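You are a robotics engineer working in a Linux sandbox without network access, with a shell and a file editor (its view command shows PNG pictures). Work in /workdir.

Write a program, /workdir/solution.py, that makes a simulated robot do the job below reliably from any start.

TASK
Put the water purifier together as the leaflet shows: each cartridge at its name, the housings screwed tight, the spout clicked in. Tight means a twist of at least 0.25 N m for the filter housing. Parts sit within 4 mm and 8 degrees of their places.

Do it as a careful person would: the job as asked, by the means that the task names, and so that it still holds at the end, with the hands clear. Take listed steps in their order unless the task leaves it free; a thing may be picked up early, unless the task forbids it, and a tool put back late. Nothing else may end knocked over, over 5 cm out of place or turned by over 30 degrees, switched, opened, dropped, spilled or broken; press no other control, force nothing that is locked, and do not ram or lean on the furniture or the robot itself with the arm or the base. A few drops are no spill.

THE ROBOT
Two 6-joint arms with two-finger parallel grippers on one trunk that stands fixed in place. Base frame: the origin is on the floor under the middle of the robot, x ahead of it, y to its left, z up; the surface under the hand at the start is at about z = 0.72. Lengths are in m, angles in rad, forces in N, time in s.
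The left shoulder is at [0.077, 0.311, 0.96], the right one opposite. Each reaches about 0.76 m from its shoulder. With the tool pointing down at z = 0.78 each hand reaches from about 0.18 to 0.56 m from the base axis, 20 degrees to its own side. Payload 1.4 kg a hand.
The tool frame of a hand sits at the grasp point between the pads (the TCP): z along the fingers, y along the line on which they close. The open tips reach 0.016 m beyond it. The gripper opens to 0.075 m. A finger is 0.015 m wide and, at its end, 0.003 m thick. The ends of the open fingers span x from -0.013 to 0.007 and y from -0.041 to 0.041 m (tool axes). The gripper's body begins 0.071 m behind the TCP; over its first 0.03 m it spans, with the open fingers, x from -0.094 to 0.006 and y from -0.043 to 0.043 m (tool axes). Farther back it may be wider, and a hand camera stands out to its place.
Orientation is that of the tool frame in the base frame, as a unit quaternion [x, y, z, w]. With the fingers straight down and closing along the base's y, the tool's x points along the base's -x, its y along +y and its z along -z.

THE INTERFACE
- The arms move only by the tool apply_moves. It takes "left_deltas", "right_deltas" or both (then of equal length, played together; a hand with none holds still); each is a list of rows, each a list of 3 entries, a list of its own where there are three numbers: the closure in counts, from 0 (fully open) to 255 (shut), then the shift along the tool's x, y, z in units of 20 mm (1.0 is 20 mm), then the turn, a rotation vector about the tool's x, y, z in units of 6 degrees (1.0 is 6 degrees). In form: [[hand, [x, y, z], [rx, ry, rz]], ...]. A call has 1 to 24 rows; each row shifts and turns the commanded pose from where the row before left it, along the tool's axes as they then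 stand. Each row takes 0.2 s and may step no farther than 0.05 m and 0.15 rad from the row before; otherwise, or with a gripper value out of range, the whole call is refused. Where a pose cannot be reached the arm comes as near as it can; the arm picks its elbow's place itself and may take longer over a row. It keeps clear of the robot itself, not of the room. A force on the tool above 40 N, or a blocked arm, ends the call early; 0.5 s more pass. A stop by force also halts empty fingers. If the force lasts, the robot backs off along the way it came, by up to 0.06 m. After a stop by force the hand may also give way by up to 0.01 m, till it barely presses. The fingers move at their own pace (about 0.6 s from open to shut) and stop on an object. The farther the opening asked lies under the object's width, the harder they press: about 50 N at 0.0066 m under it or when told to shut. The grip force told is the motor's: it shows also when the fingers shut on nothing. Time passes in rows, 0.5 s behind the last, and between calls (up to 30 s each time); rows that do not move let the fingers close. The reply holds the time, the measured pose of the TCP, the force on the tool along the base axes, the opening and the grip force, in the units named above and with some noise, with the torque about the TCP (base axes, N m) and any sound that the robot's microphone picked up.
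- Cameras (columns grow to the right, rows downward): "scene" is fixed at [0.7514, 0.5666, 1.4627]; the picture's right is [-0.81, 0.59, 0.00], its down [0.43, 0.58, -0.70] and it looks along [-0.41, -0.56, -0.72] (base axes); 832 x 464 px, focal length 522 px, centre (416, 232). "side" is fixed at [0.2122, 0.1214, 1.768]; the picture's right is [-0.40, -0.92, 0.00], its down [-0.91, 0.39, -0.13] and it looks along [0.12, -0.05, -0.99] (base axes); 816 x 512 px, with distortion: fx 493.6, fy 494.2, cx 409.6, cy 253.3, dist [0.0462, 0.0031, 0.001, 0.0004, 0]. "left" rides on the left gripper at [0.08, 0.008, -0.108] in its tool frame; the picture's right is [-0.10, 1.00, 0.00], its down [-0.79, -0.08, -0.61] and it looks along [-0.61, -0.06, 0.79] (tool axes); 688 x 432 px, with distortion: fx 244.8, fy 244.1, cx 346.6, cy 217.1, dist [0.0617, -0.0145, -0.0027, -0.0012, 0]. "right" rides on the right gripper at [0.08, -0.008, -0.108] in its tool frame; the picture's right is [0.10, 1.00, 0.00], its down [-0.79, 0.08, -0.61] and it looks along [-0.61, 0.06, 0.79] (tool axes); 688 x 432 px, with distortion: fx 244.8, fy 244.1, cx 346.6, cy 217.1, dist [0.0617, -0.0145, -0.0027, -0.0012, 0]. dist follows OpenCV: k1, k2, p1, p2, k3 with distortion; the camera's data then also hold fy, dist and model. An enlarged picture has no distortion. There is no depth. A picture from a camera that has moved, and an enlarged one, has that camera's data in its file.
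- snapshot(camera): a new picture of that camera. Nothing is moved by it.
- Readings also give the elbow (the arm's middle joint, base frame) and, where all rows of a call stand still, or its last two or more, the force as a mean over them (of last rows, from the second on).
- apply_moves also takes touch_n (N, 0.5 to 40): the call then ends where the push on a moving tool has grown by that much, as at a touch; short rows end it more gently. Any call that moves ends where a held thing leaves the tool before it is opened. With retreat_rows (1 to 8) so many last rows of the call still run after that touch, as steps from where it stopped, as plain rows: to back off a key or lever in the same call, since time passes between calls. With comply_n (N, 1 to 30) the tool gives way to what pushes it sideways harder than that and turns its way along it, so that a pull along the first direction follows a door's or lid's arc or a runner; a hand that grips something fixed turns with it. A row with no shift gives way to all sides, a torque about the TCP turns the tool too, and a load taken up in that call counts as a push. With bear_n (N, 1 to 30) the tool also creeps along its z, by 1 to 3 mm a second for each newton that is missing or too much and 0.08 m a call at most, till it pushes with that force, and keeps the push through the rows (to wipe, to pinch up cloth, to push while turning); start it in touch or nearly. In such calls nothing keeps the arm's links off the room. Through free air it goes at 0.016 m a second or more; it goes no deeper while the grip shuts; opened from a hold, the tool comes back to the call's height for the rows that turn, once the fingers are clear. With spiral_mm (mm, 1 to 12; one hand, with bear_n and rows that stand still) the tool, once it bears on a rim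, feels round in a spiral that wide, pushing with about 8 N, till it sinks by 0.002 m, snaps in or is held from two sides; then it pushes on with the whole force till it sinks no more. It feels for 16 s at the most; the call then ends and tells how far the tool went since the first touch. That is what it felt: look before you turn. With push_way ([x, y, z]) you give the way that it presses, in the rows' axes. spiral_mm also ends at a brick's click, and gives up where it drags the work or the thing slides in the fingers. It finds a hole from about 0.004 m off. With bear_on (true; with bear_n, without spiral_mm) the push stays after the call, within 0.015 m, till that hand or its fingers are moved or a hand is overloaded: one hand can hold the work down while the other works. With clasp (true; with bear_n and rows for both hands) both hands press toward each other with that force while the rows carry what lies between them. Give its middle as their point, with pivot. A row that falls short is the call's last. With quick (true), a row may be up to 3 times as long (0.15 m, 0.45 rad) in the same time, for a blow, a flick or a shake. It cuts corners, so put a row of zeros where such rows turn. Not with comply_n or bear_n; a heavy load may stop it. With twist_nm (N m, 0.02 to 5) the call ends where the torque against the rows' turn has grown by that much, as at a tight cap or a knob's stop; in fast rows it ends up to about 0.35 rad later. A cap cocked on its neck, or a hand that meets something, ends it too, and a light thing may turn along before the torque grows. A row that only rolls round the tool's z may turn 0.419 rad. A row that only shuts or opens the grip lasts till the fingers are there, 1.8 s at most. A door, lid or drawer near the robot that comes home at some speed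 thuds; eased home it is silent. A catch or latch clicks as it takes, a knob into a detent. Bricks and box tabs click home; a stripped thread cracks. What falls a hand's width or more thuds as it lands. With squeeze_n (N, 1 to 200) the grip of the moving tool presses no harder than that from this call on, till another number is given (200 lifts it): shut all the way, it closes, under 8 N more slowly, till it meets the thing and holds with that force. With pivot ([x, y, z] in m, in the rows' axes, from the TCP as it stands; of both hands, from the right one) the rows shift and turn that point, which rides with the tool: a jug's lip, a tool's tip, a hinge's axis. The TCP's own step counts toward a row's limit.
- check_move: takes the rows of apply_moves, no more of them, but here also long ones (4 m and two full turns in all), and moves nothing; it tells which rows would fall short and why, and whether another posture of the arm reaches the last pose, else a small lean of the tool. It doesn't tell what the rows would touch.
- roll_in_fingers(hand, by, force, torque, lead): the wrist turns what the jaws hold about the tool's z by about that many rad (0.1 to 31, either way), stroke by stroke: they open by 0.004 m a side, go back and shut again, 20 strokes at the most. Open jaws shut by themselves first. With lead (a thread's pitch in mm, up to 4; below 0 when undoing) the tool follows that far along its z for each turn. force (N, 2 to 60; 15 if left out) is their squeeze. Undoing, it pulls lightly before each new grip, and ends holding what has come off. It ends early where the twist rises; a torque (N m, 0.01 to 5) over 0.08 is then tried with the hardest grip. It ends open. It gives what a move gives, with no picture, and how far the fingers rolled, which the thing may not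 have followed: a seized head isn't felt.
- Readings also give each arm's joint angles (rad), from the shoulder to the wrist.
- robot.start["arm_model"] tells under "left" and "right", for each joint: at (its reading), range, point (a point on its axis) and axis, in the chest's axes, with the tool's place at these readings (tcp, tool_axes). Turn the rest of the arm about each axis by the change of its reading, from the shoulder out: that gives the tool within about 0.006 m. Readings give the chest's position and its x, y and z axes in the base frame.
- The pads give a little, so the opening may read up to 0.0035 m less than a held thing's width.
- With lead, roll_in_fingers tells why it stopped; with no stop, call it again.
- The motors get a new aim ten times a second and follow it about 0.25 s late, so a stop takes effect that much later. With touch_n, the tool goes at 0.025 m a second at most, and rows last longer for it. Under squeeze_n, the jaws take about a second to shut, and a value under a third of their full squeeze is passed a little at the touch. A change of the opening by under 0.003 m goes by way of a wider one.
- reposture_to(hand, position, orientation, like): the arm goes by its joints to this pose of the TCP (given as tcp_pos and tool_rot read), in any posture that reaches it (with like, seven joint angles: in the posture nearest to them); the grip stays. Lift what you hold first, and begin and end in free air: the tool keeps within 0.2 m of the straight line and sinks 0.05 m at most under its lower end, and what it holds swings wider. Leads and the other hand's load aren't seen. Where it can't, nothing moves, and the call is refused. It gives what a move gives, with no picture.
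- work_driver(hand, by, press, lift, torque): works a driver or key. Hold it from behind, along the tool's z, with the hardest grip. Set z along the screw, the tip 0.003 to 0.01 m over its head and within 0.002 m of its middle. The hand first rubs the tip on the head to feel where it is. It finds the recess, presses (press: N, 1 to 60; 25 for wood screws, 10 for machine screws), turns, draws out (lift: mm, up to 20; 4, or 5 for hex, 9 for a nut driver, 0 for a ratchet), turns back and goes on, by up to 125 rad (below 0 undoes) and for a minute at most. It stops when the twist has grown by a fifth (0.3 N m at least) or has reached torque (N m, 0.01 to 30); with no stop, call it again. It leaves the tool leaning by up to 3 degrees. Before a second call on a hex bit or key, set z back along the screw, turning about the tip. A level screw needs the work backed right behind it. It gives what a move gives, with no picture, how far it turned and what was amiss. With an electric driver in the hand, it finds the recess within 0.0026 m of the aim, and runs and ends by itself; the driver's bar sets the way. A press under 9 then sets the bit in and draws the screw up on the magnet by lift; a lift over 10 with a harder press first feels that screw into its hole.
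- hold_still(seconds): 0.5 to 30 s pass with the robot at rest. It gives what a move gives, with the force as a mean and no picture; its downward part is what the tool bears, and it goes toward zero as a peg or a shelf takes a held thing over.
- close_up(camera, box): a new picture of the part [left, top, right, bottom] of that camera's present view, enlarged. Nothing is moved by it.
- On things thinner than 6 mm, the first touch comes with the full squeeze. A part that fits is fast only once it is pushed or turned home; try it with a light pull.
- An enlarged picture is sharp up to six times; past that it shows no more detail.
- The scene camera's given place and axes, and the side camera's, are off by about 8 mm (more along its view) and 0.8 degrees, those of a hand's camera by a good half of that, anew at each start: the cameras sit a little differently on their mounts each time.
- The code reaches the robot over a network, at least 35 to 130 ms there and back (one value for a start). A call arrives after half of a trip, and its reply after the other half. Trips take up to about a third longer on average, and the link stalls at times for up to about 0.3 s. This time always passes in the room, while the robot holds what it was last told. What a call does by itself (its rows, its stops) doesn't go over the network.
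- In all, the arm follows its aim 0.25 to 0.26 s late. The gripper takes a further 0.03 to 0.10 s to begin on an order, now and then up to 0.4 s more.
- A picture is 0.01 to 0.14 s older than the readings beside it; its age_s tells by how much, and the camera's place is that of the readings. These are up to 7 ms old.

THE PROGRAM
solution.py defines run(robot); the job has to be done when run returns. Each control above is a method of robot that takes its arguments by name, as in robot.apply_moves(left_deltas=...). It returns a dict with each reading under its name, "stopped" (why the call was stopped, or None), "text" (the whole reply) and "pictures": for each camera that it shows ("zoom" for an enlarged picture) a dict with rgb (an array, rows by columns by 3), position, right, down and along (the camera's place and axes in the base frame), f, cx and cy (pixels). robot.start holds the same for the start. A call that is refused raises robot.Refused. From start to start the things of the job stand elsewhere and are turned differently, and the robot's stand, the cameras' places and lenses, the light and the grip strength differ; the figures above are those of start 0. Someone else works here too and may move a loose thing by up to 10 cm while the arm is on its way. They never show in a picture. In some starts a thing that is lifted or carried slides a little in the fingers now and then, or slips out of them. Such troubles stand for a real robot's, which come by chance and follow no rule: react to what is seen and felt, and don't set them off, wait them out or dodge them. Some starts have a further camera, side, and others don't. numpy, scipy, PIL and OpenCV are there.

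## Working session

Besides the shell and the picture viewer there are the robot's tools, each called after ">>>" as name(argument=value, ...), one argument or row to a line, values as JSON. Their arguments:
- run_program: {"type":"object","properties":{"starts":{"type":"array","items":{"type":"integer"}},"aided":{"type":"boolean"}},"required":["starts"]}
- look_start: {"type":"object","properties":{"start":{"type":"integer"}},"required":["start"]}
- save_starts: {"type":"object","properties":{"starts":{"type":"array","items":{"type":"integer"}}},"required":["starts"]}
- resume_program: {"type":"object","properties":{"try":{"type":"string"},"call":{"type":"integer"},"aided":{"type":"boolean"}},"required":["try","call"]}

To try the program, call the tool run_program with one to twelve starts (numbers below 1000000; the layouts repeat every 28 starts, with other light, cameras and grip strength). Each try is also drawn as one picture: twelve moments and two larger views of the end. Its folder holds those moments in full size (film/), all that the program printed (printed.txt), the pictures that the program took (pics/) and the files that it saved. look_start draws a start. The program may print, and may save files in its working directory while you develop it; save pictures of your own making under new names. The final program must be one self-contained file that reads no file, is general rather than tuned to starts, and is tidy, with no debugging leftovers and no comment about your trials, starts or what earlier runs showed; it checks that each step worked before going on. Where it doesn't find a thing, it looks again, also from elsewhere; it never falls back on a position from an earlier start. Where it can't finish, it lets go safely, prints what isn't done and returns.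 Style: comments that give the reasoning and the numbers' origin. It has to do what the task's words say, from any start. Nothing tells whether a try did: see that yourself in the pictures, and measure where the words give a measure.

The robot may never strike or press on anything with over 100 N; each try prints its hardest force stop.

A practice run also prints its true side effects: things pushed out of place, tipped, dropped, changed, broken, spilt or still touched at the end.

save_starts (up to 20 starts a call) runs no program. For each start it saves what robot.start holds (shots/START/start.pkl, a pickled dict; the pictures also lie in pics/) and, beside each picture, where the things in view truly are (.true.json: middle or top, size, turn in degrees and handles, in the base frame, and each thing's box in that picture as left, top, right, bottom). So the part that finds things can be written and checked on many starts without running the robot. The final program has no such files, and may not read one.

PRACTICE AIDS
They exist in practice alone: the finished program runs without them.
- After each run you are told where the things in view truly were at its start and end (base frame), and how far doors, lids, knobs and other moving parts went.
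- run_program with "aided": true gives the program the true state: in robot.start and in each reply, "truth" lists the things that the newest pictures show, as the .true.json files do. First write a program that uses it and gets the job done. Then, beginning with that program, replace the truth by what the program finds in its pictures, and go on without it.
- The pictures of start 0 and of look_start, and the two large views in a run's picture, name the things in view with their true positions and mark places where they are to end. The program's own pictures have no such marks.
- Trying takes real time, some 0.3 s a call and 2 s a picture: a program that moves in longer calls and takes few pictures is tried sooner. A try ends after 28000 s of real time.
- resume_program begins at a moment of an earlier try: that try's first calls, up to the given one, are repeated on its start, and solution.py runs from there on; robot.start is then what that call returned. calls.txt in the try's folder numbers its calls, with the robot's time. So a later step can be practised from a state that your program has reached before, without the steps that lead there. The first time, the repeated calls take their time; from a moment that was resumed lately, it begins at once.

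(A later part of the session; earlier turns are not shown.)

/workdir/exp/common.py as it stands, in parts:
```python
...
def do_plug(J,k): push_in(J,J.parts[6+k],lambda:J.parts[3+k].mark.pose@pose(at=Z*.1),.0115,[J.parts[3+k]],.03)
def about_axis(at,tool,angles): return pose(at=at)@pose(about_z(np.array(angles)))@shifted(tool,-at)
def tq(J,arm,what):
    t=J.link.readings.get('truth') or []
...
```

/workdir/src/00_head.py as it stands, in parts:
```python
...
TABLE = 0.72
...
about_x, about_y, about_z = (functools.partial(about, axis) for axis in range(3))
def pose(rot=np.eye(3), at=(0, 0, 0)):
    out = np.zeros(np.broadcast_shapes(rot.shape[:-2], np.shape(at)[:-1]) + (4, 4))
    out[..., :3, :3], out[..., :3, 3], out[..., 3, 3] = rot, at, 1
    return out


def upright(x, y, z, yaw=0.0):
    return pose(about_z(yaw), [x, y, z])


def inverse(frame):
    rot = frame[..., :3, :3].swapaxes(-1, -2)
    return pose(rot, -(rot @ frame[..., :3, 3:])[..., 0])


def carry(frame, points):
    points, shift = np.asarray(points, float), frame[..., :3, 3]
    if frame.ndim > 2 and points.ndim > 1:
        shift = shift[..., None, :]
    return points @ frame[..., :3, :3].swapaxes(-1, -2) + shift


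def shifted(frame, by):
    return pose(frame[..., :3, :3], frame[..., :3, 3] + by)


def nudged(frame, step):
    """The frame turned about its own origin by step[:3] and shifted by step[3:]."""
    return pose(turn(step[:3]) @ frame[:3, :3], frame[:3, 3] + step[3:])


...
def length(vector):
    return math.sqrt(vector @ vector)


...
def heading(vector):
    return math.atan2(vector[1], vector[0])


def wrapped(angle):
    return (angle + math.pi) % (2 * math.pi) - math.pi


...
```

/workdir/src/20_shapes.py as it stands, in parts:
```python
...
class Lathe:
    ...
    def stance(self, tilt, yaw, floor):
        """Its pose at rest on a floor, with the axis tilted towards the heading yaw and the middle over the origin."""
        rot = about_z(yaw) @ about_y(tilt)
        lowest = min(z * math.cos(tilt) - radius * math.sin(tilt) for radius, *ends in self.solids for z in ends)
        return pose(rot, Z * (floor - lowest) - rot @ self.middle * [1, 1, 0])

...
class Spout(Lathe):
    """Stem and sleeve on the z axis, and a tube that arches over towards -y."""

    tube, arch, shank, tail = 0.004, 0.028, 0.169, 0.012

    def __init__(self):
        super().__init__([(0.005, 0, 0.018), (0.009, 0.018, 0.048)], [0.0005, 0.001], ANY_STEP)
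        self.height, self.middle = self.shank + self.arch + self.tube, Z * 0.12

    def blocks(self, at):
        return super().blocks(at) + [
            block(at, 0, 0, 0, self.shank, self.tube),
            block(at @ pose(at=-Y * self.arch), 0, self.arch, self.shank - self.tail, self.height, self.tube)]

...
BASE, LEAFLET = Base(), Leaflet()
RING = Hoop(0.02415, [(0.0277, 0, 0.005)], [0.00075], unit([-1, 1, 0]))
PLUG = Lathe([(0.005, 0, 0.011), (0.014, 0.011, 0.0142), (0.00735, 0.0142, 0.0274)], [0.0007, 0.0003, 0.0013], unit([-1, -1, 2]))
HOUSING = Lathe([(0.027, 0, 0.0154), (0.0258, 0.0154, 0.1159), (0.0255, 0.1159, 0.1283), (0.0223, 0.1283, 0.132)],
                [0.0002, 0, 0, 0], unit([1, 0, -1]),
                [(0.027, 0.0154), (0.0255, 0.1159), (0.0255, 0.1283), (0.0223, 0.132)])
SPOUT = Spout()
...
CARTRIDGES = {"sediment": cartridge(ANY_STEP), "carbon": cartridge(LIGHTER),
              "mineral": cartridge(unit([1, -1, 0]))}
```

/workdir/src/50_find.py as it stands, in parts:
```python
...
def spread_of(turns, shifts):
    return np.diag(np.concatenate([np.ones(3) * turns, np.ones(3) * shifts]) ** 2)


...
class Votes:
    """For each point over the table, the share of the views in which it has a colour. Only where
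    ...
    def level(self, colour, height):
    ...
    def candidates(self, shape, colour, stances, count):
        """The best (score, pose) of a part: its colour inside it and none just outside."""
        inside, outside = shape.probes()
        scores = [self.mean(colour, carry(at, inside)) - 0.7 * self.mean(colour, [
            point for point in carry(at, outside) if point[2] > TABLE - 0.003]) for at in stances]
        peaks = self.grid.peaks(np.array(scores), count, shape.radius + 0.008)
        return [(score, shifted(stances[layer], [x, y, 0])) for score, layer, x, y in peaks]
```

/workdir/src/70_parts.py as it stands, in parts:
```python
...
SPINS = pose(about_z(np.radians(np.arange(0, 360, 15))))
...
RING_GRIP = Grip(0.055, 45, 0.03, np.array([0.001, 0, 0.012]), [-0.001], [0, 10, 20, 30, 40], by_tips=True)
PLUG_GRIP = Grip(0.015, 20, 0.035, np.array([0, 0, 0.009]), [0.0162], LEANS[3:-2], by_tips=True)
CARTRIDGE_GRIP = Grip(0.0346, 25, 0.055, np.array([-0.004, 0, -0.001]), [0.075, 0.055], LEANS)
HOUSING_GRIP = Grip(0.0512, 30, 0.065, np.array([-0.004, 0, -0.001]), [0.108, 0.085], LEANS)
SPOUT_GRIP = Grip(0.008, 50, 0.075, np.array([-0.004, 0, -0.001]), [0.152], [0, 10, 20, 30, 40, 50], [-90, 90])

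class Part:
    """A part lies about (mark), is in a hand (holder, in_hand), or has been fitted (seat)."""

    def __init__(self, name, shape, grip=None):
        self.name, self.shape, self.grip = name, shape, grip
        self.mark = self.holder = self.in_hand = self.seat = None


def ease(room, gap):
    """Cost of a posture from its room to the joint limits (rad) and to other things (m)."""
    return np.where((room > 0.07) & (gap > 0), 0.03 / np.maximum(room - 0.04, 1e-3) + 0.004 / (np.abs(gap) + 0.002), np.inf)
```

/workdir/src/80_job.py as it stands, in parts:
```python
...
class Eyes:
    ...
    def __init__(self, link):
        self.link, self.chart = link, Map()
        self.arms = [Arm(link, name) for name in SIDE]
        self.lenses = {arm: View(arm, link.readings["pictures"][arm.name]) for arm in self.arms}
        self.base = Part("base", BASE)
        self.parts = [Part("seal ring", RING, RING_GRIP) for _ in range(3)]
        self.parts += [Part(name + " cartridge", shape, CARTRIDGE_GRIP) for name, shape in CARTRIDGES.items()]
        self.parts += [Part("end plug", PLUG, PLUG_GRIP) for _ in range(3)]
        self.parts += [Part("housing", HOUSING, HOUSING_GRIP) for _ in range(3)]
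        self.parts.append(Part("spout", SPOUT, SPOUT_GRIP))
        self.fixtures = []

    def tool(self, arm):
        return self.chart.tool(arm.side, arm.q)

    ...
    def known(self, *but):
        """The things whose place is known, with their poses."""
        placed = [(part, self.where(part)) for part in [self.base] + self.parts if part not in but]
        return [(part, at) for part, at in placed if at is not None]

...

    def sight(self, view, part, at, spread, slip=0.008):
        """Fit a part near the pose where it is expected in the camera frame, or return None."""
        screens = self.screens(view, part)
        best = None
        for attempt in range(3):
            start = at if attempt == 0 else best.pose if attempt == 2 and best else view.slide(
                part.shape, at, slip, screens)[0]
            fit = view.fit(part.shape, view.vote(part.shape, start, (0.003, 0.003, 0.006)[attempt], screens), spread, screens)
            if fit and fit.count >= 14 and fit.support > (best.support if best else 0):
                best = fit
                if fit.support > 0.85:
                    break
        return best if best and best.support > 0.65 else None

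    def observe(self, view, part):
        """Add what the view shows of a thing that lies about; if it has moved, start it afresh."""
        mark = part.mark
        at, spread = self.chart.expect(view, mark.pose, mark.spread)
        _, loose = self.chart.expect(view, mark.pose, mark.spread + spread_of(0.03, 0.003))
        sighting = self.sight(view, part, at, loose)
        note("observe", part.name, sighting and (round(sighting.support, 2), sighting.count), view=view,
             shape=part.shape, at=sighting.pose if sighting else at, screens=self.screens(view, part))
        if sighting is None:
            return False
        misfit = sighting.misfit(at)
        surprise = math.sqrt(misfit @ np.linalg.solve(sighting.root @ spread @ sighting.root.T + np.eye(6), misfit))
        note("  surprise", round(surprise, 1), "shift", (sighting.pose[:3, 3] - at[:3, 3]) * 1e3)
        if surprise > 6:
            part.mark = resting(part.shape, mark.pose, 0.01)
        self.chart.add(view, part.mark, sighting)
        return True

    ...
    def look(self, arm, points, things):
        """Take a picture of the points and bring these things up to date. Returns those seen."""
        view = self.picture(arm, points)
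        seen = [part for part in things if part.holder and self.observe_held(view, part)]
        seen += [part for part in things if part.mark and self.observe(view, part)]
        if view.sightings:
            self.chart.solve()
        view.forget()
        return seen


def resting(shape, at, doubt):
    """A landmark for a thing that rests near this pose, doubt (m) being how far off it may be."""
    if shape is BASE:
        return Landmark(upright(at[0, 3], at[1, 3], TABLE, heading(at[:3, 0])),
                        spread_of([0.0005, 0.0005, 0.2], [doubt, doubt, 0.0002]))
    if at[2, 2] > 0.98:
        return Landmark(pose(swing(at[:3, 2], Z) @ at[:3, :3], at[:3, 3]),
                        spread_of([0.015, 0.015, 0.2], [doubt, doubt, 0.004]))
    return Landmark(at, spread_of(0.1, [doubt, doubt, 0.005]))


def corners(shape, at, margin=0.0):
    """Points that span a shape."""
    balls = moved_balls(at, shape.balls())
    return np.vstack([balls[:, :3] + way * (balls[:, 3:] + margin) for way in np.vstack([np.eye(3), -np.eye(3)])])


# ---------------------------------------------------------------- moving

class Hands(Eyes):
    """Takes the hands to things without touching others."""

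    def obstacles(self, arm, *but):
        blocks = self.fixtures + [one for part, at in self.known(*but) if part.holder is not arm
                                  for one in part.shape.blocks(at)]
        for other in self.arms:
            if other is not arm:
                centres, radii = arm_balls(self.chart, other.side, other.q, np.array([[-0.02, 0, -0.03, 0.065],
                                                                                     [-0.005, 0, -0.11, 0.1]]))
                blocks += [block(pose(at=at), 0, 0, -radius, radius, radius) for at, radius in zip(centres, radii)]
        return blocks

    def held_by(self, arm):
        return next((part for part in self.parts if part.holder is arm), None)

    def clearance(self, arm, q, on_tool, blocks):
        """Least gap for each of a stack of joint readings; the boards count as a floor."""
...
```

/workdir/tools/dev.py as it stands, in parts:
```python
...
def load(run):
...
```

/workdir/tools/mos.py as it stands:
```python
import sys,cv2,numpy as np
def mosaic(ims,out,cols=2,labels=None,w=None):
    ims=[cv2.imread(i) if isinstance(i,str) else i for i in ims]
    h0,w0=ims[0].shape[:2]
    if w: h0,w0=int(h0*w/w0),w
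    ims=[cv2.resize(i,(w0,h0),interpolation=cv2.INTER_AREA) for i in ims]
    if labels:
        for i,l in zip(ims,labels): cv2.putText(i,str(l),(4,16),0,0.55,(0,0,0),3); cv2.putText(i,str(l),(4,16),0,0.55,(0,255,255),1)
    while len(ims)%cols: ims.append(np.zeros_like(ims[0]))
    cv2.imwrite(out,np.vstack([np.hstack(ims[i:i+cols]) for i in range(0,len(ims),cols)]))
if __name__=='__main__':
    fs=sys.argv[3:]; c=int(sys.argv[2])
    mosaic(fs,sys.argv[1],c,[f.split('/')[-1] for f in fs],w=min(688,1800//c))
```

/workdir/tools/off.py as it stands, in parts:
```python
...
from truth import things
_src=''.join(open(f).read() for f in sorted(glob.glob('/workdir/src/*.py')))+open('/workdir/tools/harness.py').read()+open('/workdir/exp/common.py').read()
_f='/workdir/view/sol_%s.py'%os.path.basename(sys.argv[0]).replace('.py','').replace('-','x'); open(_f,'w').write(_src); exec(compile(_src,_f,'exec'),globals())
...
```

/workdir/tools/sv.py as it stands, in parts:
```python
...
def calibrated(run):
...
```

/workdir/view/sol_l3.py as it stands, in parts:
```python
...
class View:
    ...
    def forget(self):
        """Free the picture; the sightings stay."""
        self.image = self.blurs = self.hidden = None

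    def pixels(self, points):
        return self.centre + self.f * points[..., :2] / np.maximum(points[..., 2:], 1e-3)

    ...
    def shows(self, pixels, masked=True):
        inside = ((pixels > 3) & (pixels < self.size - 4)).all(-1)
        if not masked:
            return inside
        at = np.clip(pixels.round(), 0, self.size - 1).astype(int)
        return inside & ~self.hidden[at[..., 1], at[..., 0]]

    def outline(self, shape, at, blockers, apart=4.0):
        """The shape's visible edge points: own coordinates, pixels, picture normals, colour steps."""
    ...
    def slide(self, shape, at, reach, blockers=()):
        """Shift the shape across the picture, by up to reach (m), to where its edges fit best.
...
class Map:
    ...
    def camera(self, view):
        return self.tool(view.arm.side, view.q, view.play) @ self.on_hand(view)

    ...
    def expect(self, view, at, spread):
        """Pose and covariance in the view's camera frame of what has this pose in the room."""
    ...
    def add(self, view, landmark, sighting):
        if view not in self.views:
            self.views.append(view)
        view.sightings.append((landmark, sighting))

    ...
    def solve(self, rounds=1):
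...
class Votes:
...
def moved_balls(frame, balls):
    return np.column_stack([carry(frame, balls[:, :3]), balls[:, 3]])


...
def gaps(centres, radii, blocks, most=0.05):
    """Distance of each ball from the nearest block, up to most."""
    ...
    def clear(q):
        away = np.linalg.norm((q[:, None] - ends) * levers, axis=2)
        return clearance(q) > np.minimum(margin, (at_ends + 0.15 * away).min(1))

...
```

```bash
cd /workdir; export OMP_NUM_THREADS=1; python3 - <<'E'
s=open('src/70_parts.py').read()
a=s.index('class Part:'); b=s.index('def ease')
s=s[:a]+'''class Part:
    """A part lies about (mark), is in a hand (holder, in_hand), or has been fitted (seat).

    tilts are those of its axis (degrees) at which it can rest, floors the heights it may rest on.
    """

    def __init__(self, name, shape, grip=None, colour=None, tilts=(0,), floors=(TABLE + 0.004,)):
        self.name, self.shape, self.grip, self.colour, self.tilts, self.floors = name, shape, grip, colour, tilts, floors
        self.mark = self.holder = self.in_hand = self.seat = None

    def stances(self, yaws):
        """Its poses at rest around the origin, with this many headings of a tilted axis."""
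        return [self.shape.stance(math.radians(tilt), yaw, floor) for tilt in self.tilts for floor in self.floors
                for yaw in np.arange(yaws if tilt % 180 else 1) * 2 * math.pi / yaws]


'''+s[b:]
open('src/70_parts.py','w').write(s)
s=open('src/80_job.py').read()
a=s.index('        self.parts = [Part("seal'); b=s.index('    def tool(self')
s=s[:a]+'''        self.rings = [Part("seal ring", RING, RING_GRIP, "red", floors=TABLE + np.array([0.002, 0.016, BASE.top]))
                      for _ in range(3)]
        self.cartridges = [Part(name + " cartridge", CARTRIDGES[name], CARTRIDGE_GRIP, colour, (0, 90))
                           for name, colour in (("sediment", "white"), ("carbon", "black"), ("mineral", "green"))]
        self.plugs = [Part("end plug", PLUG, PLUG_GRIP, "yellow", (0, 53, 117, 180)) for _ in range(3)]
        self.housings = [Part("housing", HOUSING, HOUSING_GRIP, "blue", (0, 90.7)) for _ in range(3)]
        self.spout = Part("spout", SPOUT, SPOUT_GRIP, "chrome", floors=[SPOUT.in_block])
        self.parts = self.rings + self.cartridges + self.plugs + self.housings + [self.spout]
        self.fixtures, self.bare = [], None

'''+s[b:]
s=s.replace('''    def observe(self, view, part):
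        """Add what the view shows of a thing that lies about; if it has moved, start it afresh."""
        mark = part.mark
        at, spread = self.chart.expect(view, mark.pose, mark.spread)
        _, loose = self.chart.expect(view, mark.pose, mark.spread + spread_of(0.03, 0.003))
        sighting = self.sight(view, part, at, loose)
        note("observe", part.name, sighting and (round(sighting.support, 2), sighting.count), view=view,
             shape=part.shape, at=sighting.pose if sighting else at, screens=self.screens(view, part))
        if sighting is None:
            return False
''','''    def sight_mark(self, view, part, mark):
        at, spread = self.chart.expect(view, mark.pose, mark.spread + spread_of(0.03, 0.003))
        sighting = self.sight(view, part, at, spread, min(0.02, 2 * math.sqrt(spread[3, 3] + spread[4, 4])))
        note("observe", part.name, sighting and (round(sighting.support, 2), sighting.count), view=view,
             shape=part.shape, at=sighting.pose if sighting else at, screens=self.screens(view, part))
        return sighting

    def observe(self, view, part):
        """Add what the view shows of a thing that lies about; if it has moved, start it afresh."""
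        mark = part.mark
        sighting = self.sight_mark(view, part, mark)
        if sighting is None:
            return False
        at, spread = self.chart.expect(view, mark.pose, mark.spread)
''')
s=s.replace('''        view.forget()
        return seen
''','''        view.forget()
        return seen

    def plainest(self, views, part, at):
        """The views that show much of a part at this pose, best first, with their screens."""
        found = []
        for view in views:
            local = inverse(self.chart.camera(view)) @ at
            if view.shows(view.pixels(carry(local, part.shape.middle)), False):
                screens = self.screens(view, part)
                found.append((len(view.outline(part.shape, local, screens)[0]), view, screens))
        found.sort(key=lambda one: -one[0])
        return [one for one in found if one[0] >= max(18, 0.4 * found[0][0])]

    def agreement(self, shown, part, at):
        """How well the part's outline meets edges in these views, from -1 to 1."""
        scores = [count * view.slide(part.shape, inverse(self.chart.camera(view)) @ at, 0.007, screens)[1]
                  for count, view, screens in shown[:4]]
        return sum(scores) / (sum(count for count, *_ in shown[:4]) + 20)

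    def vacant(self, part, at):
        balls = moved_balls(at, part.shape.balls())
        blocks = self.fixtures + [one for other, where in self.known(part) for one in other.shape.blocks(where)]
        return gaps(balls[:, :3], balls[:, 3], blocks).min() > -0.012

    def locate(self, views, votes, alike):
        """Find parts of one kind: colour says where they may be, edges confirm it."""
        part = alike[0]
        places = [(score, at, self.plainest(views, part, at))
                  for score, at in votes.candidates(part.shape, part.colour, part.stances(24), 40)
                  if score > 0.2 and self.vacant(part, at)]
        places.sort(key=lambda one: -one[0] - self.agreement(one[2], part, one[1]))
        wanted = list(alike)
        for score, at, shown in places[:len(alike) + 4]:
            if not wanted or not shown or not self.vacant(wanted[0], at):
                continue
            rivals = part.rivals(at)
            rivals.sort(key=lambda rival: -self.agreement(shown, part, rival))
            tried = []
            for rival in rivals[:3]:
                mark = resting(part.shape, rival, 0.006)
                fits = [(view, self.sight_mark(view, part, mark)) for _, view, _ in shown]
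                share = sum(count * fit.support for (count, *_), (_, fit) in zip(shown, fits) if fit)
                tried.append((share / sum(count for count, *_ in shown), mark, fits))
            share, mark, fits = max(tried, key=lambda one: one[0])
            note("candidate", part.name, score, self.agreement(shown, part, mark.pose), [one[0] for one in tried], len(shown), carry(mark.pose, part.shape.middle), mark.pose[:3, 2])
            if share > 0.45:
                wanted.pop(0).mark = mark
                for view, fit in fits:
                    if fit:
                        self.chart.add(view, mark, fit)
        self.chart.solve(2)

    def take_stock(self, views):
        """Find all loose parts, the leaflet and the bare table in these views."""
        loose = [part for part in self.parts if part.seat is None and not part.holder]
        for part in loose:
            part.mark = None
        # Each kind that is found improves the calibration for the fainter ones after it.
        for colours in (("blue", "red", "green", "black"), ("yellow", "white", "chrome")):
            votes = Votes(views, [self.chart.camera(view) for view in views])
            if "white" in colours or not self.fixtures:
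                facing = [upright(0, 0, TABLE, yaw) for yaw in np.radians(np.arange(-120, -59, 3))]
                [(score, at)] = votes.candidates(LEAFLET, "ink", facing, 1)
                note("leaflet", score, at[:3, 3], heading(at[:3, 0]))
                self.fixtures = LEAFLET.blocks(at) if score > 0.5 else self.fixtures
            for colour in colours:
                alike = [part for part in loose if part.colour == colour]
                if alike:
                    self.locate(views, votes, alike)
        self.bare = votes.bare_table()
''')
s=s.replace("slip=0.008):","slip=0.008):")
open('src/80_job.py','w').write(s)
s=open('src/70_parts.py').read()
s=s.replace('''

def ease''','''
    def rivals(self, at):
        """The poses that colour alone cannot tell from this one."""
        middle = carry(at, self.shape.middle)
        if self.shape is SPOUT:
            return list(at @ SPINS)
        if self.shape is PLUG:
            return [shifted(stance, middle * [1, 1, 0]) for stance in self.stances(12)]
        if abs(at[2, 2]) > 0.5:
            return [at]
        turns = np.add.outer([0, math.pi] if self.shape is HOUSING else [0], [-0.13, 0, 0.13]).ravel()
        return list(about_axis(middle, at, turns))


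def ease''',1)
open('src/70_parts.py','w').write(s)
s=open('src/00_head.py').read()
s=s.replace('''def nudged''','''def about_axis(point, frame, angles):
    """The frame turned about the upright line through a point."""
    return pose(at=point) @ pose(about_z(angles)) @ shifted(frame, -point)


def nudged''')
open('src/00_head.py','w').write(s)
s=open('src/20_shapes.py').read()
s=s.replace("    tube, arch, shank, tail = 0.004, 0.028, 0.169, 0.012\n","    tube, arch, shank, tail = 0.004, 0.028, 0.169, 0.012\n    in_block = TABLE + 0.013\n")
open('src/20_shapes.py','w').write(s)
s=open('src/50_find.py').read()
s+='''
    def bare_table(self):
        """For each place on the grid, the distance to the nearest thing that is not bare table top."""
        bare = (self.level("wood", TABLE) > 0.4) & (self.level("ink", TABLE) < 0.3)
        bare = cv2.medianBlur(np.pad(bare, 1).astype(np.uint8), 3)
        return cv2.distanceTransform(bare, cv2.DIST_L2, 5)[1:-1, 1:-1] * self.grid.pitch
'''
open('src/50_find.py','w').write(s)
s=open('exp/common.py').read()
s=s.replace("def about_axis(at,tool,angles): return pose(at=at)@pose(about_z(np.array(angles)))@shifted(tool,-at)\n","")
open('exp/common.py','w').write(s)
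E
cat > view/f3.py <<'E'
exec(open('/workdir/tools/sv.py').read())
import time
_p=print; LINES=[]
def note(*a,**k):
    if a[0] in ('candidate','leaflet'): LINES.append(' '.join(map(_fmt,a)))
for run in sys.argv[1:]:
    J,V,G,T=calibrated(run); t0=time.time(); LINES.clear(); J.take_stock(V); out=[]
    b=[t for t in T if 'base' in t['name']][0]; G=J.base.mark.pose@inverse(upright(*b['centre'][:2],TABLE,np.radians(b['yaw']))); bad=False
    for p in J.parts:
        if not p.mark: out.append(p.name[:4]+':MISSING'); bad=True; continue
        at=inverse(G)@p.mark.pose; c=carry(at,p.shape.middle if p.shape is not SPOUT else [0,-.0255,.1])
        t=min([t for t in T if p.name in t['name'] and 'board' not in t['name']],key=lambda t:length(c-t['centre']))
        d=(c-t['centre'])*1e3; dt=np.degrees(np.arccos(at[2,2]))-t['tilt']
        w=length(d)>15 or abs(dt)>10; bad|=w
        out.append('%s:%d/%d/%d%s'%(p.name[:4],length(d[:2]),d[2],dt,'!!' if w else '')+(' yaw%d'%np.degrees(wrapped(heading(at[:3,0])-np.radians(t['yaw']))) if p.shape is SPOUT else ''))
    print(run,'%.0fs'%(time.time()-t0),' '.join(out))
    open(f'/workdir/view/f3_{run}.txt','w').write('\n'.join(LINES)+'\n')
    cv2.imwrite(f'/workdir/view/bare_{run}.png',cv2.applyColorMap(np.clip(J.bare*5000,0,255).astype(np.uint8)[::-1,::-1],cv2.COLORMAP_JET))
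E
(python3 view/f3.py 011_start{0,1,2,3,4,5} > view/o1.txt 2>&1 &  python3 view/f3.py 011_start{6,7,8,9,10,11} > view/o2.txt 2>&1; wait); cat view/o1.txt view/o2.txt; cat view/f3_011_start4.txt
```

```text
011_start0 39s seal:1/0/0 seal:1/0/0 seal:1/0/1 sedi:1/0/0 carb:1/0/0 mine:1/0/0 end :1/0/0 end :1/-1/0 end :0/0/0 hous:0/-1/0 hous:1/-1/0 hous:0/-1/0 spou:3/-2/0 yaw-9
011_start1 43s seal:0/0/0 seal:0/0/0 seal:0/0/0 sedi:0/-1/0 carb:0/-2/0 mine:0/-1/0 end :0/-1/0 end :0/0/0 end :1/4/0 hous:0/-1/0 hous:0/-1/0 hous:12/4/-1 spou:7/6/0 yaw-12
011_start2 44s seal:1/0/0 seal:1/0/0 seal:2/-1/0 sedi:2/0/0 carb:3/-2/0 mine:2/0/0 end :4/2/0 end :5/2/0 end :3/3/0 hous:1/0/0 hous:0/0/0 hous:28/-29/89!! spou:174/-22/1!! yaw-74
011_start3 44s seal:0/0/0 seal:0/0/0 seal:0/-1/0 sedi:0/0/0 carb:1/-1/0 mine:0/-1/0 end :0/0/0 end :2/3/0 end :MISSING hous:0/0/0 hous:0/0/0 hous:1/0/0 spou:49/-1/0!! yaw-179
011_start4 39s seal:0/0/1 seal:0/1/0 seal:0/0/0 sedi:0/0/0 carb:1/0/0 mine:0/2/0 end :0/0/0 end :1/3/0 end :MISSING hous:0/-1/0 hous:0/1/0 hous:0/0/0 spou:42/-1/0!! yaw110
011_start5 41s seal:1/0/0 seal:1/0/0 seal:1/-1/0 sedi:4/3/0 carb:4/3/0 mine:2/0/0 end :1/1/0 end :1/0/0 end :1/0/0 hous:1/-1/0 hous:0/0/0 hous:1/0/0 spou:1/-2/0 yaw0
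011_start6 36s seal:0/0/0 seal:0/-1/0 seal:1/1/0 sedi:2/0/0 carb:7/3/0 mine:2/0/0 end :4/3/0 end :MISSING end :MISSING hous:3/2/0 hous:2/0/0 hous:3/0/0 spou:9/-3/0 yaw11
011_start7 42s seal:1/0/1 seal:2/1/0 seal:1/0/1 sedi:2/0/0 carb:2/-1/0 mine:1/1/0 end :1/1/0 end :1/1/1 end :2/-1/172!! hous:2/-1/0 hous:4/-4/0 hous:4/-2/0 spou:4/0/0 yaw-6
011_start8 54s seal:2/1/0 seal:2/0/1 seal:2/0/1 sedi:3/0/0 carb:3/0/0 mine:2/0/0 end :0/1/0 end :4/0/0 end :MISSING hous:1/0/0 hous:1/-2/0 hous:1/-1/0 spou:3/0/0 yaw-8
011_start9 42s seal:0/0/0 seal:0/0/0 seal:0/-1/0 sedi:0/0/0 carb:0/-2/0 mine:0/-1/0 end :0/0/0 end :0/-1/0 end :MISSING hous:0/1/0 hous:0/-1/0 hous:1/-1/0 spou:5/-4/0 yaw11
011_start10 44s seal:0/0/0 seal:0/-1/1 seal:0/0/0 sedi:1/-1/0 carb:0/-2/0 mine:1/0/1 end :0/0/0 end :1/-1/0 end :MISSING hous:0/1/0 hous:1/0/0 hous:2/-1/0 spou:1/-2/0 yaw0
011_start11 35s seal:1/1/1 seal:2/3/1 seal:1/0/1 sedi:3/0/0 carb:2/-1/0 mine:3/1/0 end :1/2/0 end :1/1/0 end :2/3/0 hous:1/1/0 hous:1/-2/0 hous:1/-1/0 spou:0/-2/0 yaw0
leaflet 0.6594 [ 0.636 -0.196  0.72 ] -1.623
candidate housing 0.5821 0.8613 (0.8416) 7 [ 0.56  -0.228  0.79 ] [0. 0. 1.]
candidate housing 0.5916 0.8239 (0.7591) 3 [ 0.252 -0.32   0.79 ] [0. 0. 1.]
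candidate housing 0.6167 0.7684 (0.8382 0.5272 0.6688) 5 [ 0.32  -0.316  0.75 ] [-0.13   0.991 -0.012]
candidate seal ring 0.7534 0.9051 (0.9409) 8 [0.512 0.072 0.738] [0. 0. 1.]
candidate seal ring 0.6497 0.9087 (0.965) 5 [0.332 0.076 0.738] [0. 0. 1.]
candidate seal ring 0.6817 0.8761 (0.9721) 8 [0.424 0.076 0.738] [0. 0. 1.]
candidate mineral cartridge 0.6279 0.9139 (0.8631) 4 [0.268 0.256 0.774] [0. 0. 1.]
candidate carbon cartridge 0.5651 0.9357 (0.9024) 5 [0.492 0.292 0.774] [0. 0. 1.]
leaflet 0.6518 [ 0.636 -0.192  0.72 ] -1.623
candidate end plug 0.7559 0.7303 (0.6897 0.3372 0.5808) 3 [ 0.552 -0.06   0.738] [0. 0. 1.]
candidate end plug 0.7722 0.4737 (1 0.7778 0.7619) 1 [0.348 0.288 0.738] [0. 0. 1.]
candidate end plug 0.5948 0.4635 (0 0 0) 2 [ 0.38  -0.716  0.737] [-0.692  0.399  0.602]
candidate end plug 0.2008 0.2104 (0 0 0) 1 [0.3   0.52  0.737] [-0.399 -0.692  0.602]
candidate end plug 0.2318 0.1358 (0 0 0) 1 [ 0.408 -0.688  0.737] [-0.446  0.772 -0.454]
candidate sediment cartridge 0.4737 0.9166 (0.8293) 6 [0.424 0.18  0.774] [0. 0. 1.]
candidate spout 0.537 0.8003 (0.6875 0.672 0) 2 [ 0.292 -0.556  0.853] [0. 0. 1.]
```

```bash
cd /workdir; export OMP_NUM_THREADS=1; python3 -m cProfile -s cumtime view/f3.py 011_start2 2>&1 | head -45 | cut -c1-150; cat view/f3_011_start2.txt view/f3_011_start3.txt | grep -E "hous|spout"; python3 tools/mos.py view/m.png 3 view/bare_011_start{0,1,2,3,4,5,7,10,11}.png
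```

```text
011_start2 44s seal:1/0/0 seal:1/0/0 seal:2/-1/0 sedi:2/0/0 carb:3/-2/0 mine:2/0/0 end :4/2/0 end :5/2/0 end :3/3/0 hous:1/0/0 hous:0/0/0 hous:28/-29/
         6041476 function calls (6038785 primitive calls) in 44.478 seconds

   Ordered by: cumulative time

   ncalls  tottime  percall  cumtime  percall filename:lineno(function)
    127/1    0.006    0.000   44.480   44.480 {built-in method builtins.exec}
        1    0.016    0.016   44.480   44.480 f3.py:1(<module>)
        1    0.005    0.005   43.586   43.586 sol_f3.py:1542(take_stock)
        7    0.010    0.001   39.787    5.684 sol_f3.py:1514(locate)
     2417    0.824    0.000   25.691    0.011 sol_f3.py:780(outline)
     2111    0.664    0.000   16.079    0.008 sol_f3.py:487(edges)
       85    0.004    0.000   13.593    0.160 sol_f3.py:1439(sight_mark)
       85    0.006    0.000   13.187    0.155 sol_f3.py:1425(sight)
    49821    6.794    0.000   12.238    0.000 sol_f3.py:403(pierces)
      139    0.038    0.000   11.752    0.085 sol_f3.py:1492(plainest)
      181    0.310    0.002    9.768    0.054 sol_f3.py:864(fit)
      714    0.463    0.001    9.717    0.014 sol_f3.py:844(slide)
      270    0.018    0.000    9.630    0.036 sol_f3.py:1503(agreement)
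      164    0.002    0.000    9.074    0.055 {method 'sort' of 'list' objects}
      139    0.001    0.000    6.082    0.044 sol_f3.py:1520(<lambda>)
        9    0.028    0.003    4.326    0.481 sol_f3.py:1199(candidates)
     3040    0.029    0.000    3.614    0.001 sol_f3.py:967(camera)
      392    0.818    0.002    3.605    0.009 sol_f3.py:1190(mean)
     3040    0.045    0.000    3.315    0.001 sol_f3.py:952(tool)
   141720    3.042    0.000    3.042    0.000 sol_f3.py:410(off_axis)
   167676    0.715    0.000    3.015    0.000 fromnumeric.py:2241(clip)
      118    0.000    0.000    2.990    0.025 sol_f3.py:1526(<lambda>)
     1579    0.153    0.000    2.957    0.002 {built-in method builtins.sum}
        2    0.001    0.001    2.945    1.472 sol_f3.py:1175(__init__)
       20    0.949    0.047    2.940    0.147 sol_f3.py:1146(colour_classes)
    15937    0.882    0.000    2.837    0.000 sol_f3.py:380(circle)
     8922    0.623    0.000    2.748    0.000 sol_f3.py:429(rim)
     5602    0.270    0.000    2.712    0.000 sol_f3.py:422(flanks)
     7982    0.043    0.000    2.700    0.000 sol_f3.py:1180(level)
     7108    0.795    0.000    2.507    0.000 sol_f3.py:141(forward)
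      924    0.047    0.000    2.499    0.003 sol_f3.py:1184(<genexpr>)
      840    2.452    0.003    2.452    0.003 {warpPerspective}
   183130    0.402    0.000    2.361    0.000 fromnumeric.py:51(_wrapfunc)
      181    0.072    0.000    2.316    0.013 sol_f3.py:820(vote)
     2806    0.447    0.000    2.229    0.001 sol_f3.py:394(joined)
      389    0.042    0.000    2.223    0.006 sol_f3.py:557(edges)
    12066    0.477    0.000    2.214    0.000 sol_f3.py:387(line)
     3534    0.254    0.000    1.954    0.001 sol_f3.py:907(gravity_torque)
     3287    0.044    0.000    1.874    0.001 sol_f3.py:948(true_joints)
candidate housing 0.6324 0.9082 (0.8532) 7 [ 0.452 -0.164  0.79 ] [0. 0. 1.]
candidate housing 0.6184 0.8515 (0.8522) 5 [ 0.344 -0.236  0.79 ] [0. 0. 1.]
candidate housing 0.459 0.5717 (0.5038 0.605 0.3267) 3 [ 0.636 -0.4    0.75 ] [ 0.991 -0.131 -0.012]
candidate spout 0.5339 0.6873 (0.7693 0.7472 0.4739) 2 [ 0.216 -0.492  0.853] [0. 0. 1.]
candidate housing 0.7078 0.9376 (0.8859 0.731 0.3387) 6 [ 0.58  -0.124  0.75 ] [ 0.866  0.5   -0.012]
candidate housing 0.6407 0.9009 (0.8576) 5 [ 0.4   -0.156  0.79 ] [0. 0. 1.]
candidate housing 0.4758 0.8409 (0.8337) 4 [ 0.516 -0.356  0.79 ] [0. 0. 1.]
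candidate spout 0.3773 0.8342 (0.789 0.7905 0.7948) 3 [ 0.38  -0.356  0.853] [0. 0. 1.]
```

View /workdir/view/m.png

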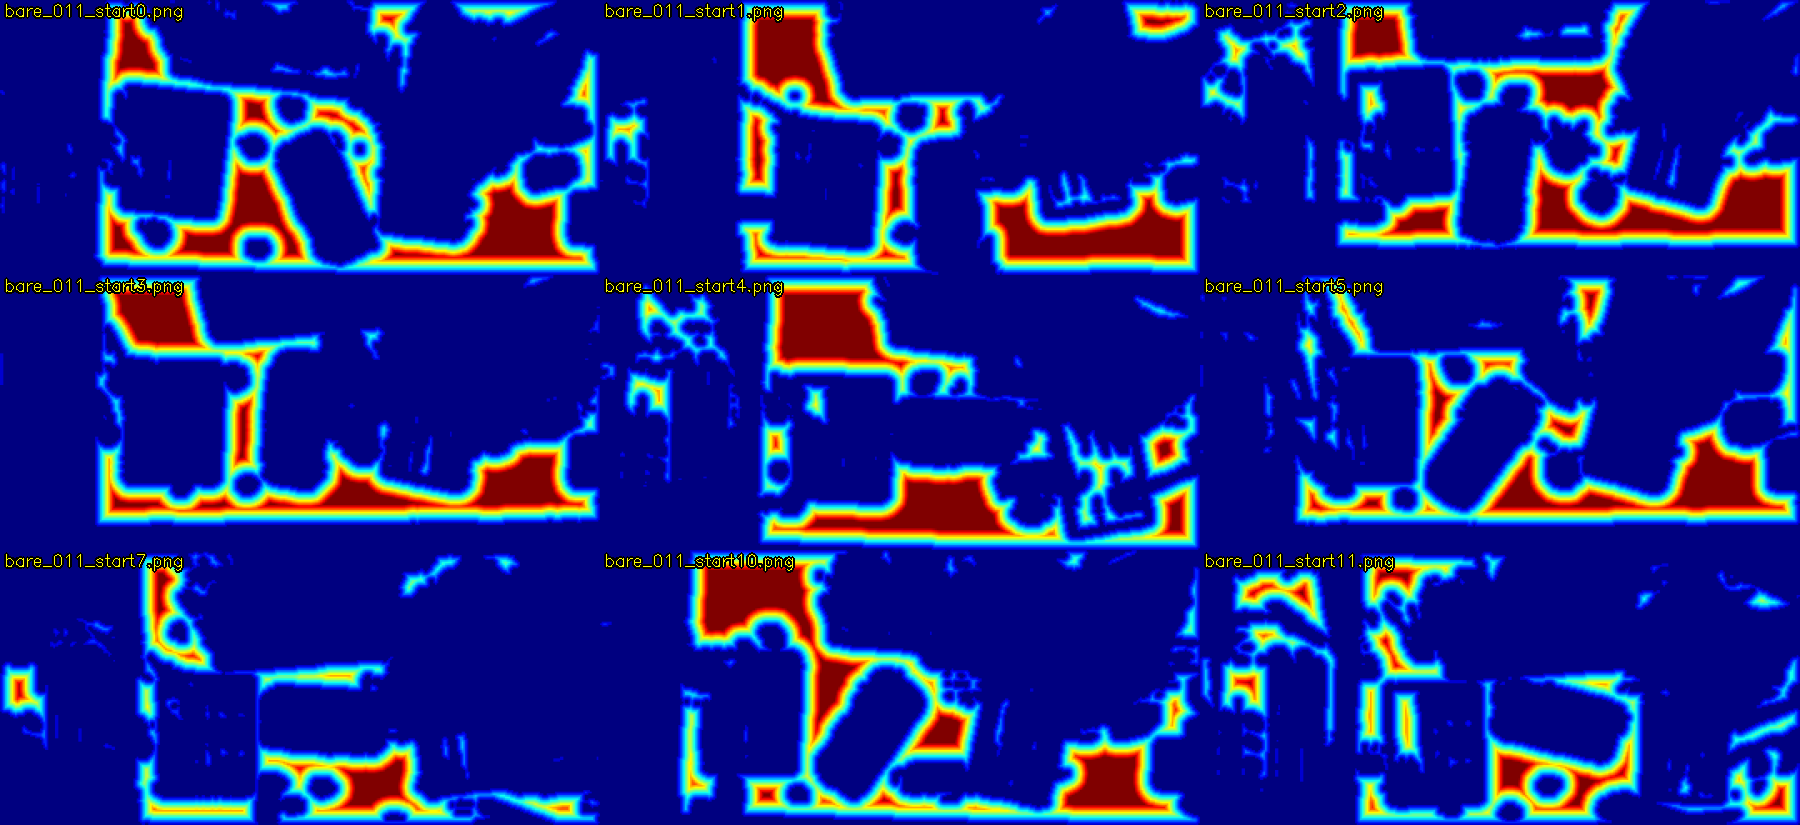

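```bash
cd /workdir; python3 - <<'E'
import pickle,numpy as np
for run in ('024_start0','024_start7','021_start8','019_start10','020_start0','022_start6'):
    L=[l for l in pickle.load(open(f'runs/{run}/log.pkl','rb')) if l and 'wall' in l]
    A=[];b=[];prev=None;pt=0; comp=0
    for l in L:
        gap=l['t']-(prev['t']+prev['wall']) if prev else 0; comp+=gap
        rows=max([len(v) for k,v in l['args'].items() if k.endswith('deltas')],default=0)
        A.append([l['name']=='close_up',l['name']=='apply_moves',rows*.2,min(gap,30)]); b.append(l['wall']); prev=l
    ts=[l['res']['time_s'] for l in L if 'time_s' in l['res']]
    print(run,len(L),'pic,call,row-s,gap:',np.linalg.lstsq(np.array(A,float),b,rcond=None)[0].round(2),'sums',np.sum(A,0).round(),'wall',round(sum(b)),'robot',ts[-1])
E
```

```text
024_start0 199 pic,call,row-s,gap: [2.4  3.47 2.19 0.85] sums [ 28. 155. 260.  51.] wall 1254 robot 418.6
024_start7 224 pic,call,row-s,gap: [2.38 3.58 2.42 0.67] sums [ 29. 181. 268.  52.] wall 1432 robot 446.8
021_start8 119 pic,call,row-s,gap: [1.87 1.44 0.87 0.47] sums [31. 88. 90. 42.] wall 283 robot 180.9
019_start10 145 pic,call,row-s,gap: [1.79 1.06 0.85 0.28] sums [ 32. 113.  88.  34.] wall 262 robot 188.6
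020_start0 24 pic,call,row-s,gap: [1.77 0.94 0.99 1.85] sums [10. 14. 42.  1.] wall 75 robot 239.3
022_start6 34 pic,call,row-s,gap: [2.24 2.16 2.26 1.6 ] sums [ 8. 24. 28. 10.] wall 154 robot 466.9
```

```bash
cd /workdir; grep -h -i -E "someone|moved|slip|slid" runs/*/printed.txt runs/*/calls.txt | head -20; grep -H -E "TROUBLE|STOPPED" runs/*/notes.txt | cut -c1-170 | head -40; cat runs/024_start0/printed.txt | tail -5 | cut -c1-300; head -5 runs/024_start0/calls.txt | cut -c1-200
```

```text
{'stopped': None, 'text': 'time_s: 0.0\nleft_tcp_pos: [0.2653, 0.4536, 0.976]\nleft_tool_rot: [-0.008, 1.0, -0.008, -0.01]\nleft_wrist_force: [0.6, 0.1, 0.0]\nleft_torque: [-0.05, 0.03, 0.0]\nleft_opening: 0.075\nleft_finger_force: 0.0\nleft_joint angles: [-0.555, 0.105, 0.0, 1.735, 1.328, 1.569, -0.539]\nleft_elbow: [0.0992, 0.3243, 1.2233]\nright_tcp_pos: [0.3174, -0.1145, 0.952]\nright_tool_rot: [-0.007, 1.0, -0.003, 0.012]\nright_wrist_force: [0.2, -0.3, 1.3]\nright_torque: [-0.01, -0.04, 0.0]\nright_opening: 0.0746\nright_finger_force: 0.0\nright_joint angles: [0.562, 0.3, 0.0, 1.585, 1.237, 1.588, 0.548]\nright_elbow: [0.1436, -0.2457, 1.21]\nchest position: [0.0003, -0.0001, 0.9601]\nchest axes: [[1.0, 0.0, 0.0], [0.0, 1.0, 0.0], [0.0, 0.0, 1.0]]', 'time_s': 0.0, 'left_tcp_pos': [0.2653, 0.4536, 0.976], 'left_tool_rot': [-0.008, 1.0, -0.008, -0.01], 'left_wrist_force': [0.6, 0.1, 0.0], 'left_torque': [-0.05, 0.03, 0.0], 'left_opening': 0.075, 'left_finger_force': 0.0, 'left_joint angles': [-0.555, 0.105, 0.0, 1.735, 1.328, 1.569, -0.539], 'left_elbow': [0.0992, 0.3243, 1.2233], 'right_tcp_pos': [0.3174, -0.1145, 0.952], 'right_tool_rot': [-0.007, 1.0, -0.003, 0.012], 'right_wrist_force': [0.2, -0.3, 1.3], 'right_torque': [-0.01, -0.04, 0.0], 'right_opening': 0.0746, 'right_finger_force':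 0.0, 'right_joint angles': [0.562, 0.3, 0.0, 1.585, 1.237, 1.588, 0.548], 'right_elbow': [0.1436, -0.2457, 1.21], 'chest position': [0.0003, -0.0001, 0.9601], 'chest axes': [[1.0, 0.0, 0.0], [0.0, 1.0, 0.0], [0.0, 0.0, 1.0]], 'truth': [{'name': 'purifier base', 'centre': [0.357, -0.06, 0.745], 'size': [0.28, 0.11, 0.05], 'yaw': 26.0, 'tilt': 0, 'foot_top_z': [0.72, 0.77]}, {'name': 'seal ring', 'centre': [0.363, 0.251, 0.738], 'size': [0.055, 0.055, 0.005], 'yaw': -95.0, 'tilt': 0, 'foot_top_z': [0.736, 0.741]}, {'name': 'sediment cartridge', 'centre': [0.405, 0.445, 0.77], 'size': [0.035, 0.035, 0.1], 'yaw': -48.0, 'tilt': 0, 'foot_top_z': [0.72, 0.82]}, {'name': 'end plug', 'centre': [0.236, 0.099, 0.733], 'size': [0.028, 0.028, 0.027], 'yaw': -8.0, 'tilt': 0, 'foot_top_z': [0.72, 0.747]}, {'name': 'seal ring', 'centre': [0.453, 0.243, 0.738], 'size': [0.055, 0.055, 0.005], 'yaw': -95.0, 'tilt': 0, 'foot_top_z': [0.736, 0.741]}, {'name': 'carbon cartridge', 'centre': [0.482, 0.387, 0.778], 'size': [0.035, 0.035, 0.1], 'yaw': -22.0, 'tilt': 0, 'foot_top_z': [0.728, 0.828]}, {'name': 'end plug', 'centre': [0.568, 0.024, 0.733], 'size': [0.028, 0.028, 0.027], 'yaw': -44.0, 'tilt': 0, 'foot_top_z': [0.72, 0.747]}, {'name': 'seal ring', 'centre': [0.542, 0.235, 0.738], 'size': [0.055, 0.055, 0.005], 'yaw': -95.0, 'tilt': 0, 'foot_top_z': [0.736, 0.741]}, {'name': 'mineral cartridge', 'centre': [0.265, 0.344, 0.77], 'size': [0.035, 0.035, 0.1], 'yaw': -43.0, 'tilt': 0, 'foot_top_z': [0.72, 0.82]}, {'name': 'end plug', 'centre': [0.477, 0.115, 0.733], 'size': [0.028, 0.028, 0.027], 'yaw': -111.0, 'tilt': 0, 'foot_top_z': [0.72, 0.747]}, {'name': 'filter housing', 'centre': [0.33, -0.253, 0.794], 'size': [0.054, 0.054, 0.132], 'yaw': -94.0, 'tilt': 0, 'foot_top_z': [0.728, 0.86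]}, {'name': 'filter housing', 'centre': [0.435, -0.271, 0.794], 'size': [0.054, 0.054, 0.132], 'yaw': -74.0, 'tilt': 0, 'foot_top_z': [0.728, 0.86]}, {'name': 'filter housing', 'centre': [0.592, -0.192, 0.786], 'size': [0.054, 0.054, 0.132], 'yaw': -177.0, 'tilt': 0, 'foot_top_z': [0.72, 0.852]}, {'name': 'purifier spout', 'centre': [0.315, -0.342, 0.834], 'size': [0.018, 0.069, 0.201], 'yaw': -94.0, 'tilt': 1, 'foot_top_z': [0.733, 0.936]}, {'name': 'housing board', 'centre': [0.417, -0.299, 0.736], 'size': [0.18, 0.27, 0.032], 'yaw': -94.0, 'tilt': 0, 'foot_top_z': [0.72, 0.752]}, {'name': 'side rail', 'centre': [0.44, 0.611, 0.742], 'size': [0.314, 0.022, 0.012], 'yaw': 0.0, 'tilt': 0, 'foot_top_z': [0.736, 0.748]}], 'arm_model': {'left': {'at': [-0.55571, 0.10402, 0.0, 1.73556, 1.3282, 1.56888, -0.53983], 'range': [[-2.58309, 3.01942], [-1.53589, 2.05949], [0.0, 0.0], [0.03491, 3.05433], [-1.53589, 1.53589], [0.03491, 3.10669], [-2.05949, 2.05949]], 'point': [[0.06, 0.3, -0.0409], [0.077, 0.3105, 0.0], [0.077, 0.3105, 0.0], [0.1003, 0.325, 0.2626], [0.3145, 0.458, 0.2554], [0.3464, 0.4778, 0.1804], [0.3121, 0.4565, 0.1461]], 'axis': [[0.0, 0.0, -1.0], [-0.5275, 0.8495, 0.0], [0.0, 0.0, 0.0], [-0.5275, 0.8495, 0.0], [-0.5275, 0.8495, 0.0], [0.8492, 0.5274, -0.0261], [0.0212, 0.0155, 0.9997]], 'slides': [False, False, False, False, False, False, False], 'tcp': [0.2653, 0.4537, 0.0161], 'tool_axes': [[-0.9996, -0.0157, 0.0214], [-0.016, 0.9998, -0.0151], [-0.0212, -0.0155, -0.9997]]}, 'right': {'at': [0.56147, 0.30055, 0.0, 1.58511, 1.23796, 1.5879, 0.54821], 'range': [[-2.58309, 3.01942], [-1.53589, 2.05949], [0.0, 0.0], [0.03491, 3.05433], [-1.53589, 1.53589], [0.03491, 3.10669], [-2.05949, 2.05949]], 'point': [[0.06, -0.3, -0.0409], [0.0769, -0.2893, 0.0], [0.0769,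 -0.2893, 0.0], [0.1431, -0.2477, 0.2522], [0.356, -0.1138, 0.2333], [0.3906, -0.0921, 0.1601], [0.358, -0.1133, 0.1241]], 'axis': [[0.0, 0.0, 1.0], [-0.5325, 0.8465, 0.0], [0.0, 0.0, 0.0], [-0.5325, 0.8465, 0.0], [-0.5325, 0.8465, 0.0], [-0.8463, -0.5324, -0.018], [0.0244, -0.0049, -0.9997]], 'slides': [False, False, False, False, False, False, False], 'tcp': [0.3172, -0.1145, -0.008], 'tool_axes': [[-0.9996, -0.0132, -0.0243], [-0.0131, 0.9999, -0.0052], [0.0244, -0.0049, -0.9997]]}}}
Refused: row 2 steps farther than a row can; nothing moved
runs/021_start0/notes.txt:291 TROUBLE plugs 1 the end plug is not where it was
runs/021_start0/notes.txt:293 TROUBLE plugs 2 the end plug is not where it was
runs/021_start11/notes.txt:302 TROUBLE plugs 1 no plan
runs/021_start11/notes.txt:306 TROUBLE plugs 2 the end plug is not where it was
runs/021_start6/notes.txt:193 TROUBLE plugs 0 a pose was out of reach
runs/021_start8/notes.txt:112 TROUBLE carts 0 the sediment cartridge is not where it was
runs/021_start8/notes.txt:119 STOPPED apply_moves stopped in row 8 (left hand): the held thing left the tool; the commanded pose is now the measured one
runs/021_start8/notes.txt:119 TROUBLE carts 1 stopped in row 8 (left hand): the held thing left the tool; the commanded pose is now the measured one
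runs/023_start0/notes.txt:109 TROUBLE a place is out of reach
runs/023_start0/notes.txt:109 TROUBLE no plan
runs/023_start11/notes.txt:50 TROUBLE the housing is not where it was
runs/023_start7/notes.txt:82 TROUBLE a place is out of reach
runs/023_start7/notes.txt:84 TROUBLE the spout is not where it was
runs/024_start11/notes.txt:19 TROUBLE the spout is not where it was
runs/024_start7/notes.txt:222 STOPPED apply_moves stopped in row 15 (right hand): the held thing left the tool; the commanded pose is now the measured one
runs/024_start7/notes.txt:222 TROUBLE stopped in row 15 (right hand): the held thing left the tool; the commanded pose is now the measured one
1 3.1 s apply_moves
2 3.1 s close_up
3 3.2 s close_up
4 7.1 s apply_moves
5 7.2 s close_up
```

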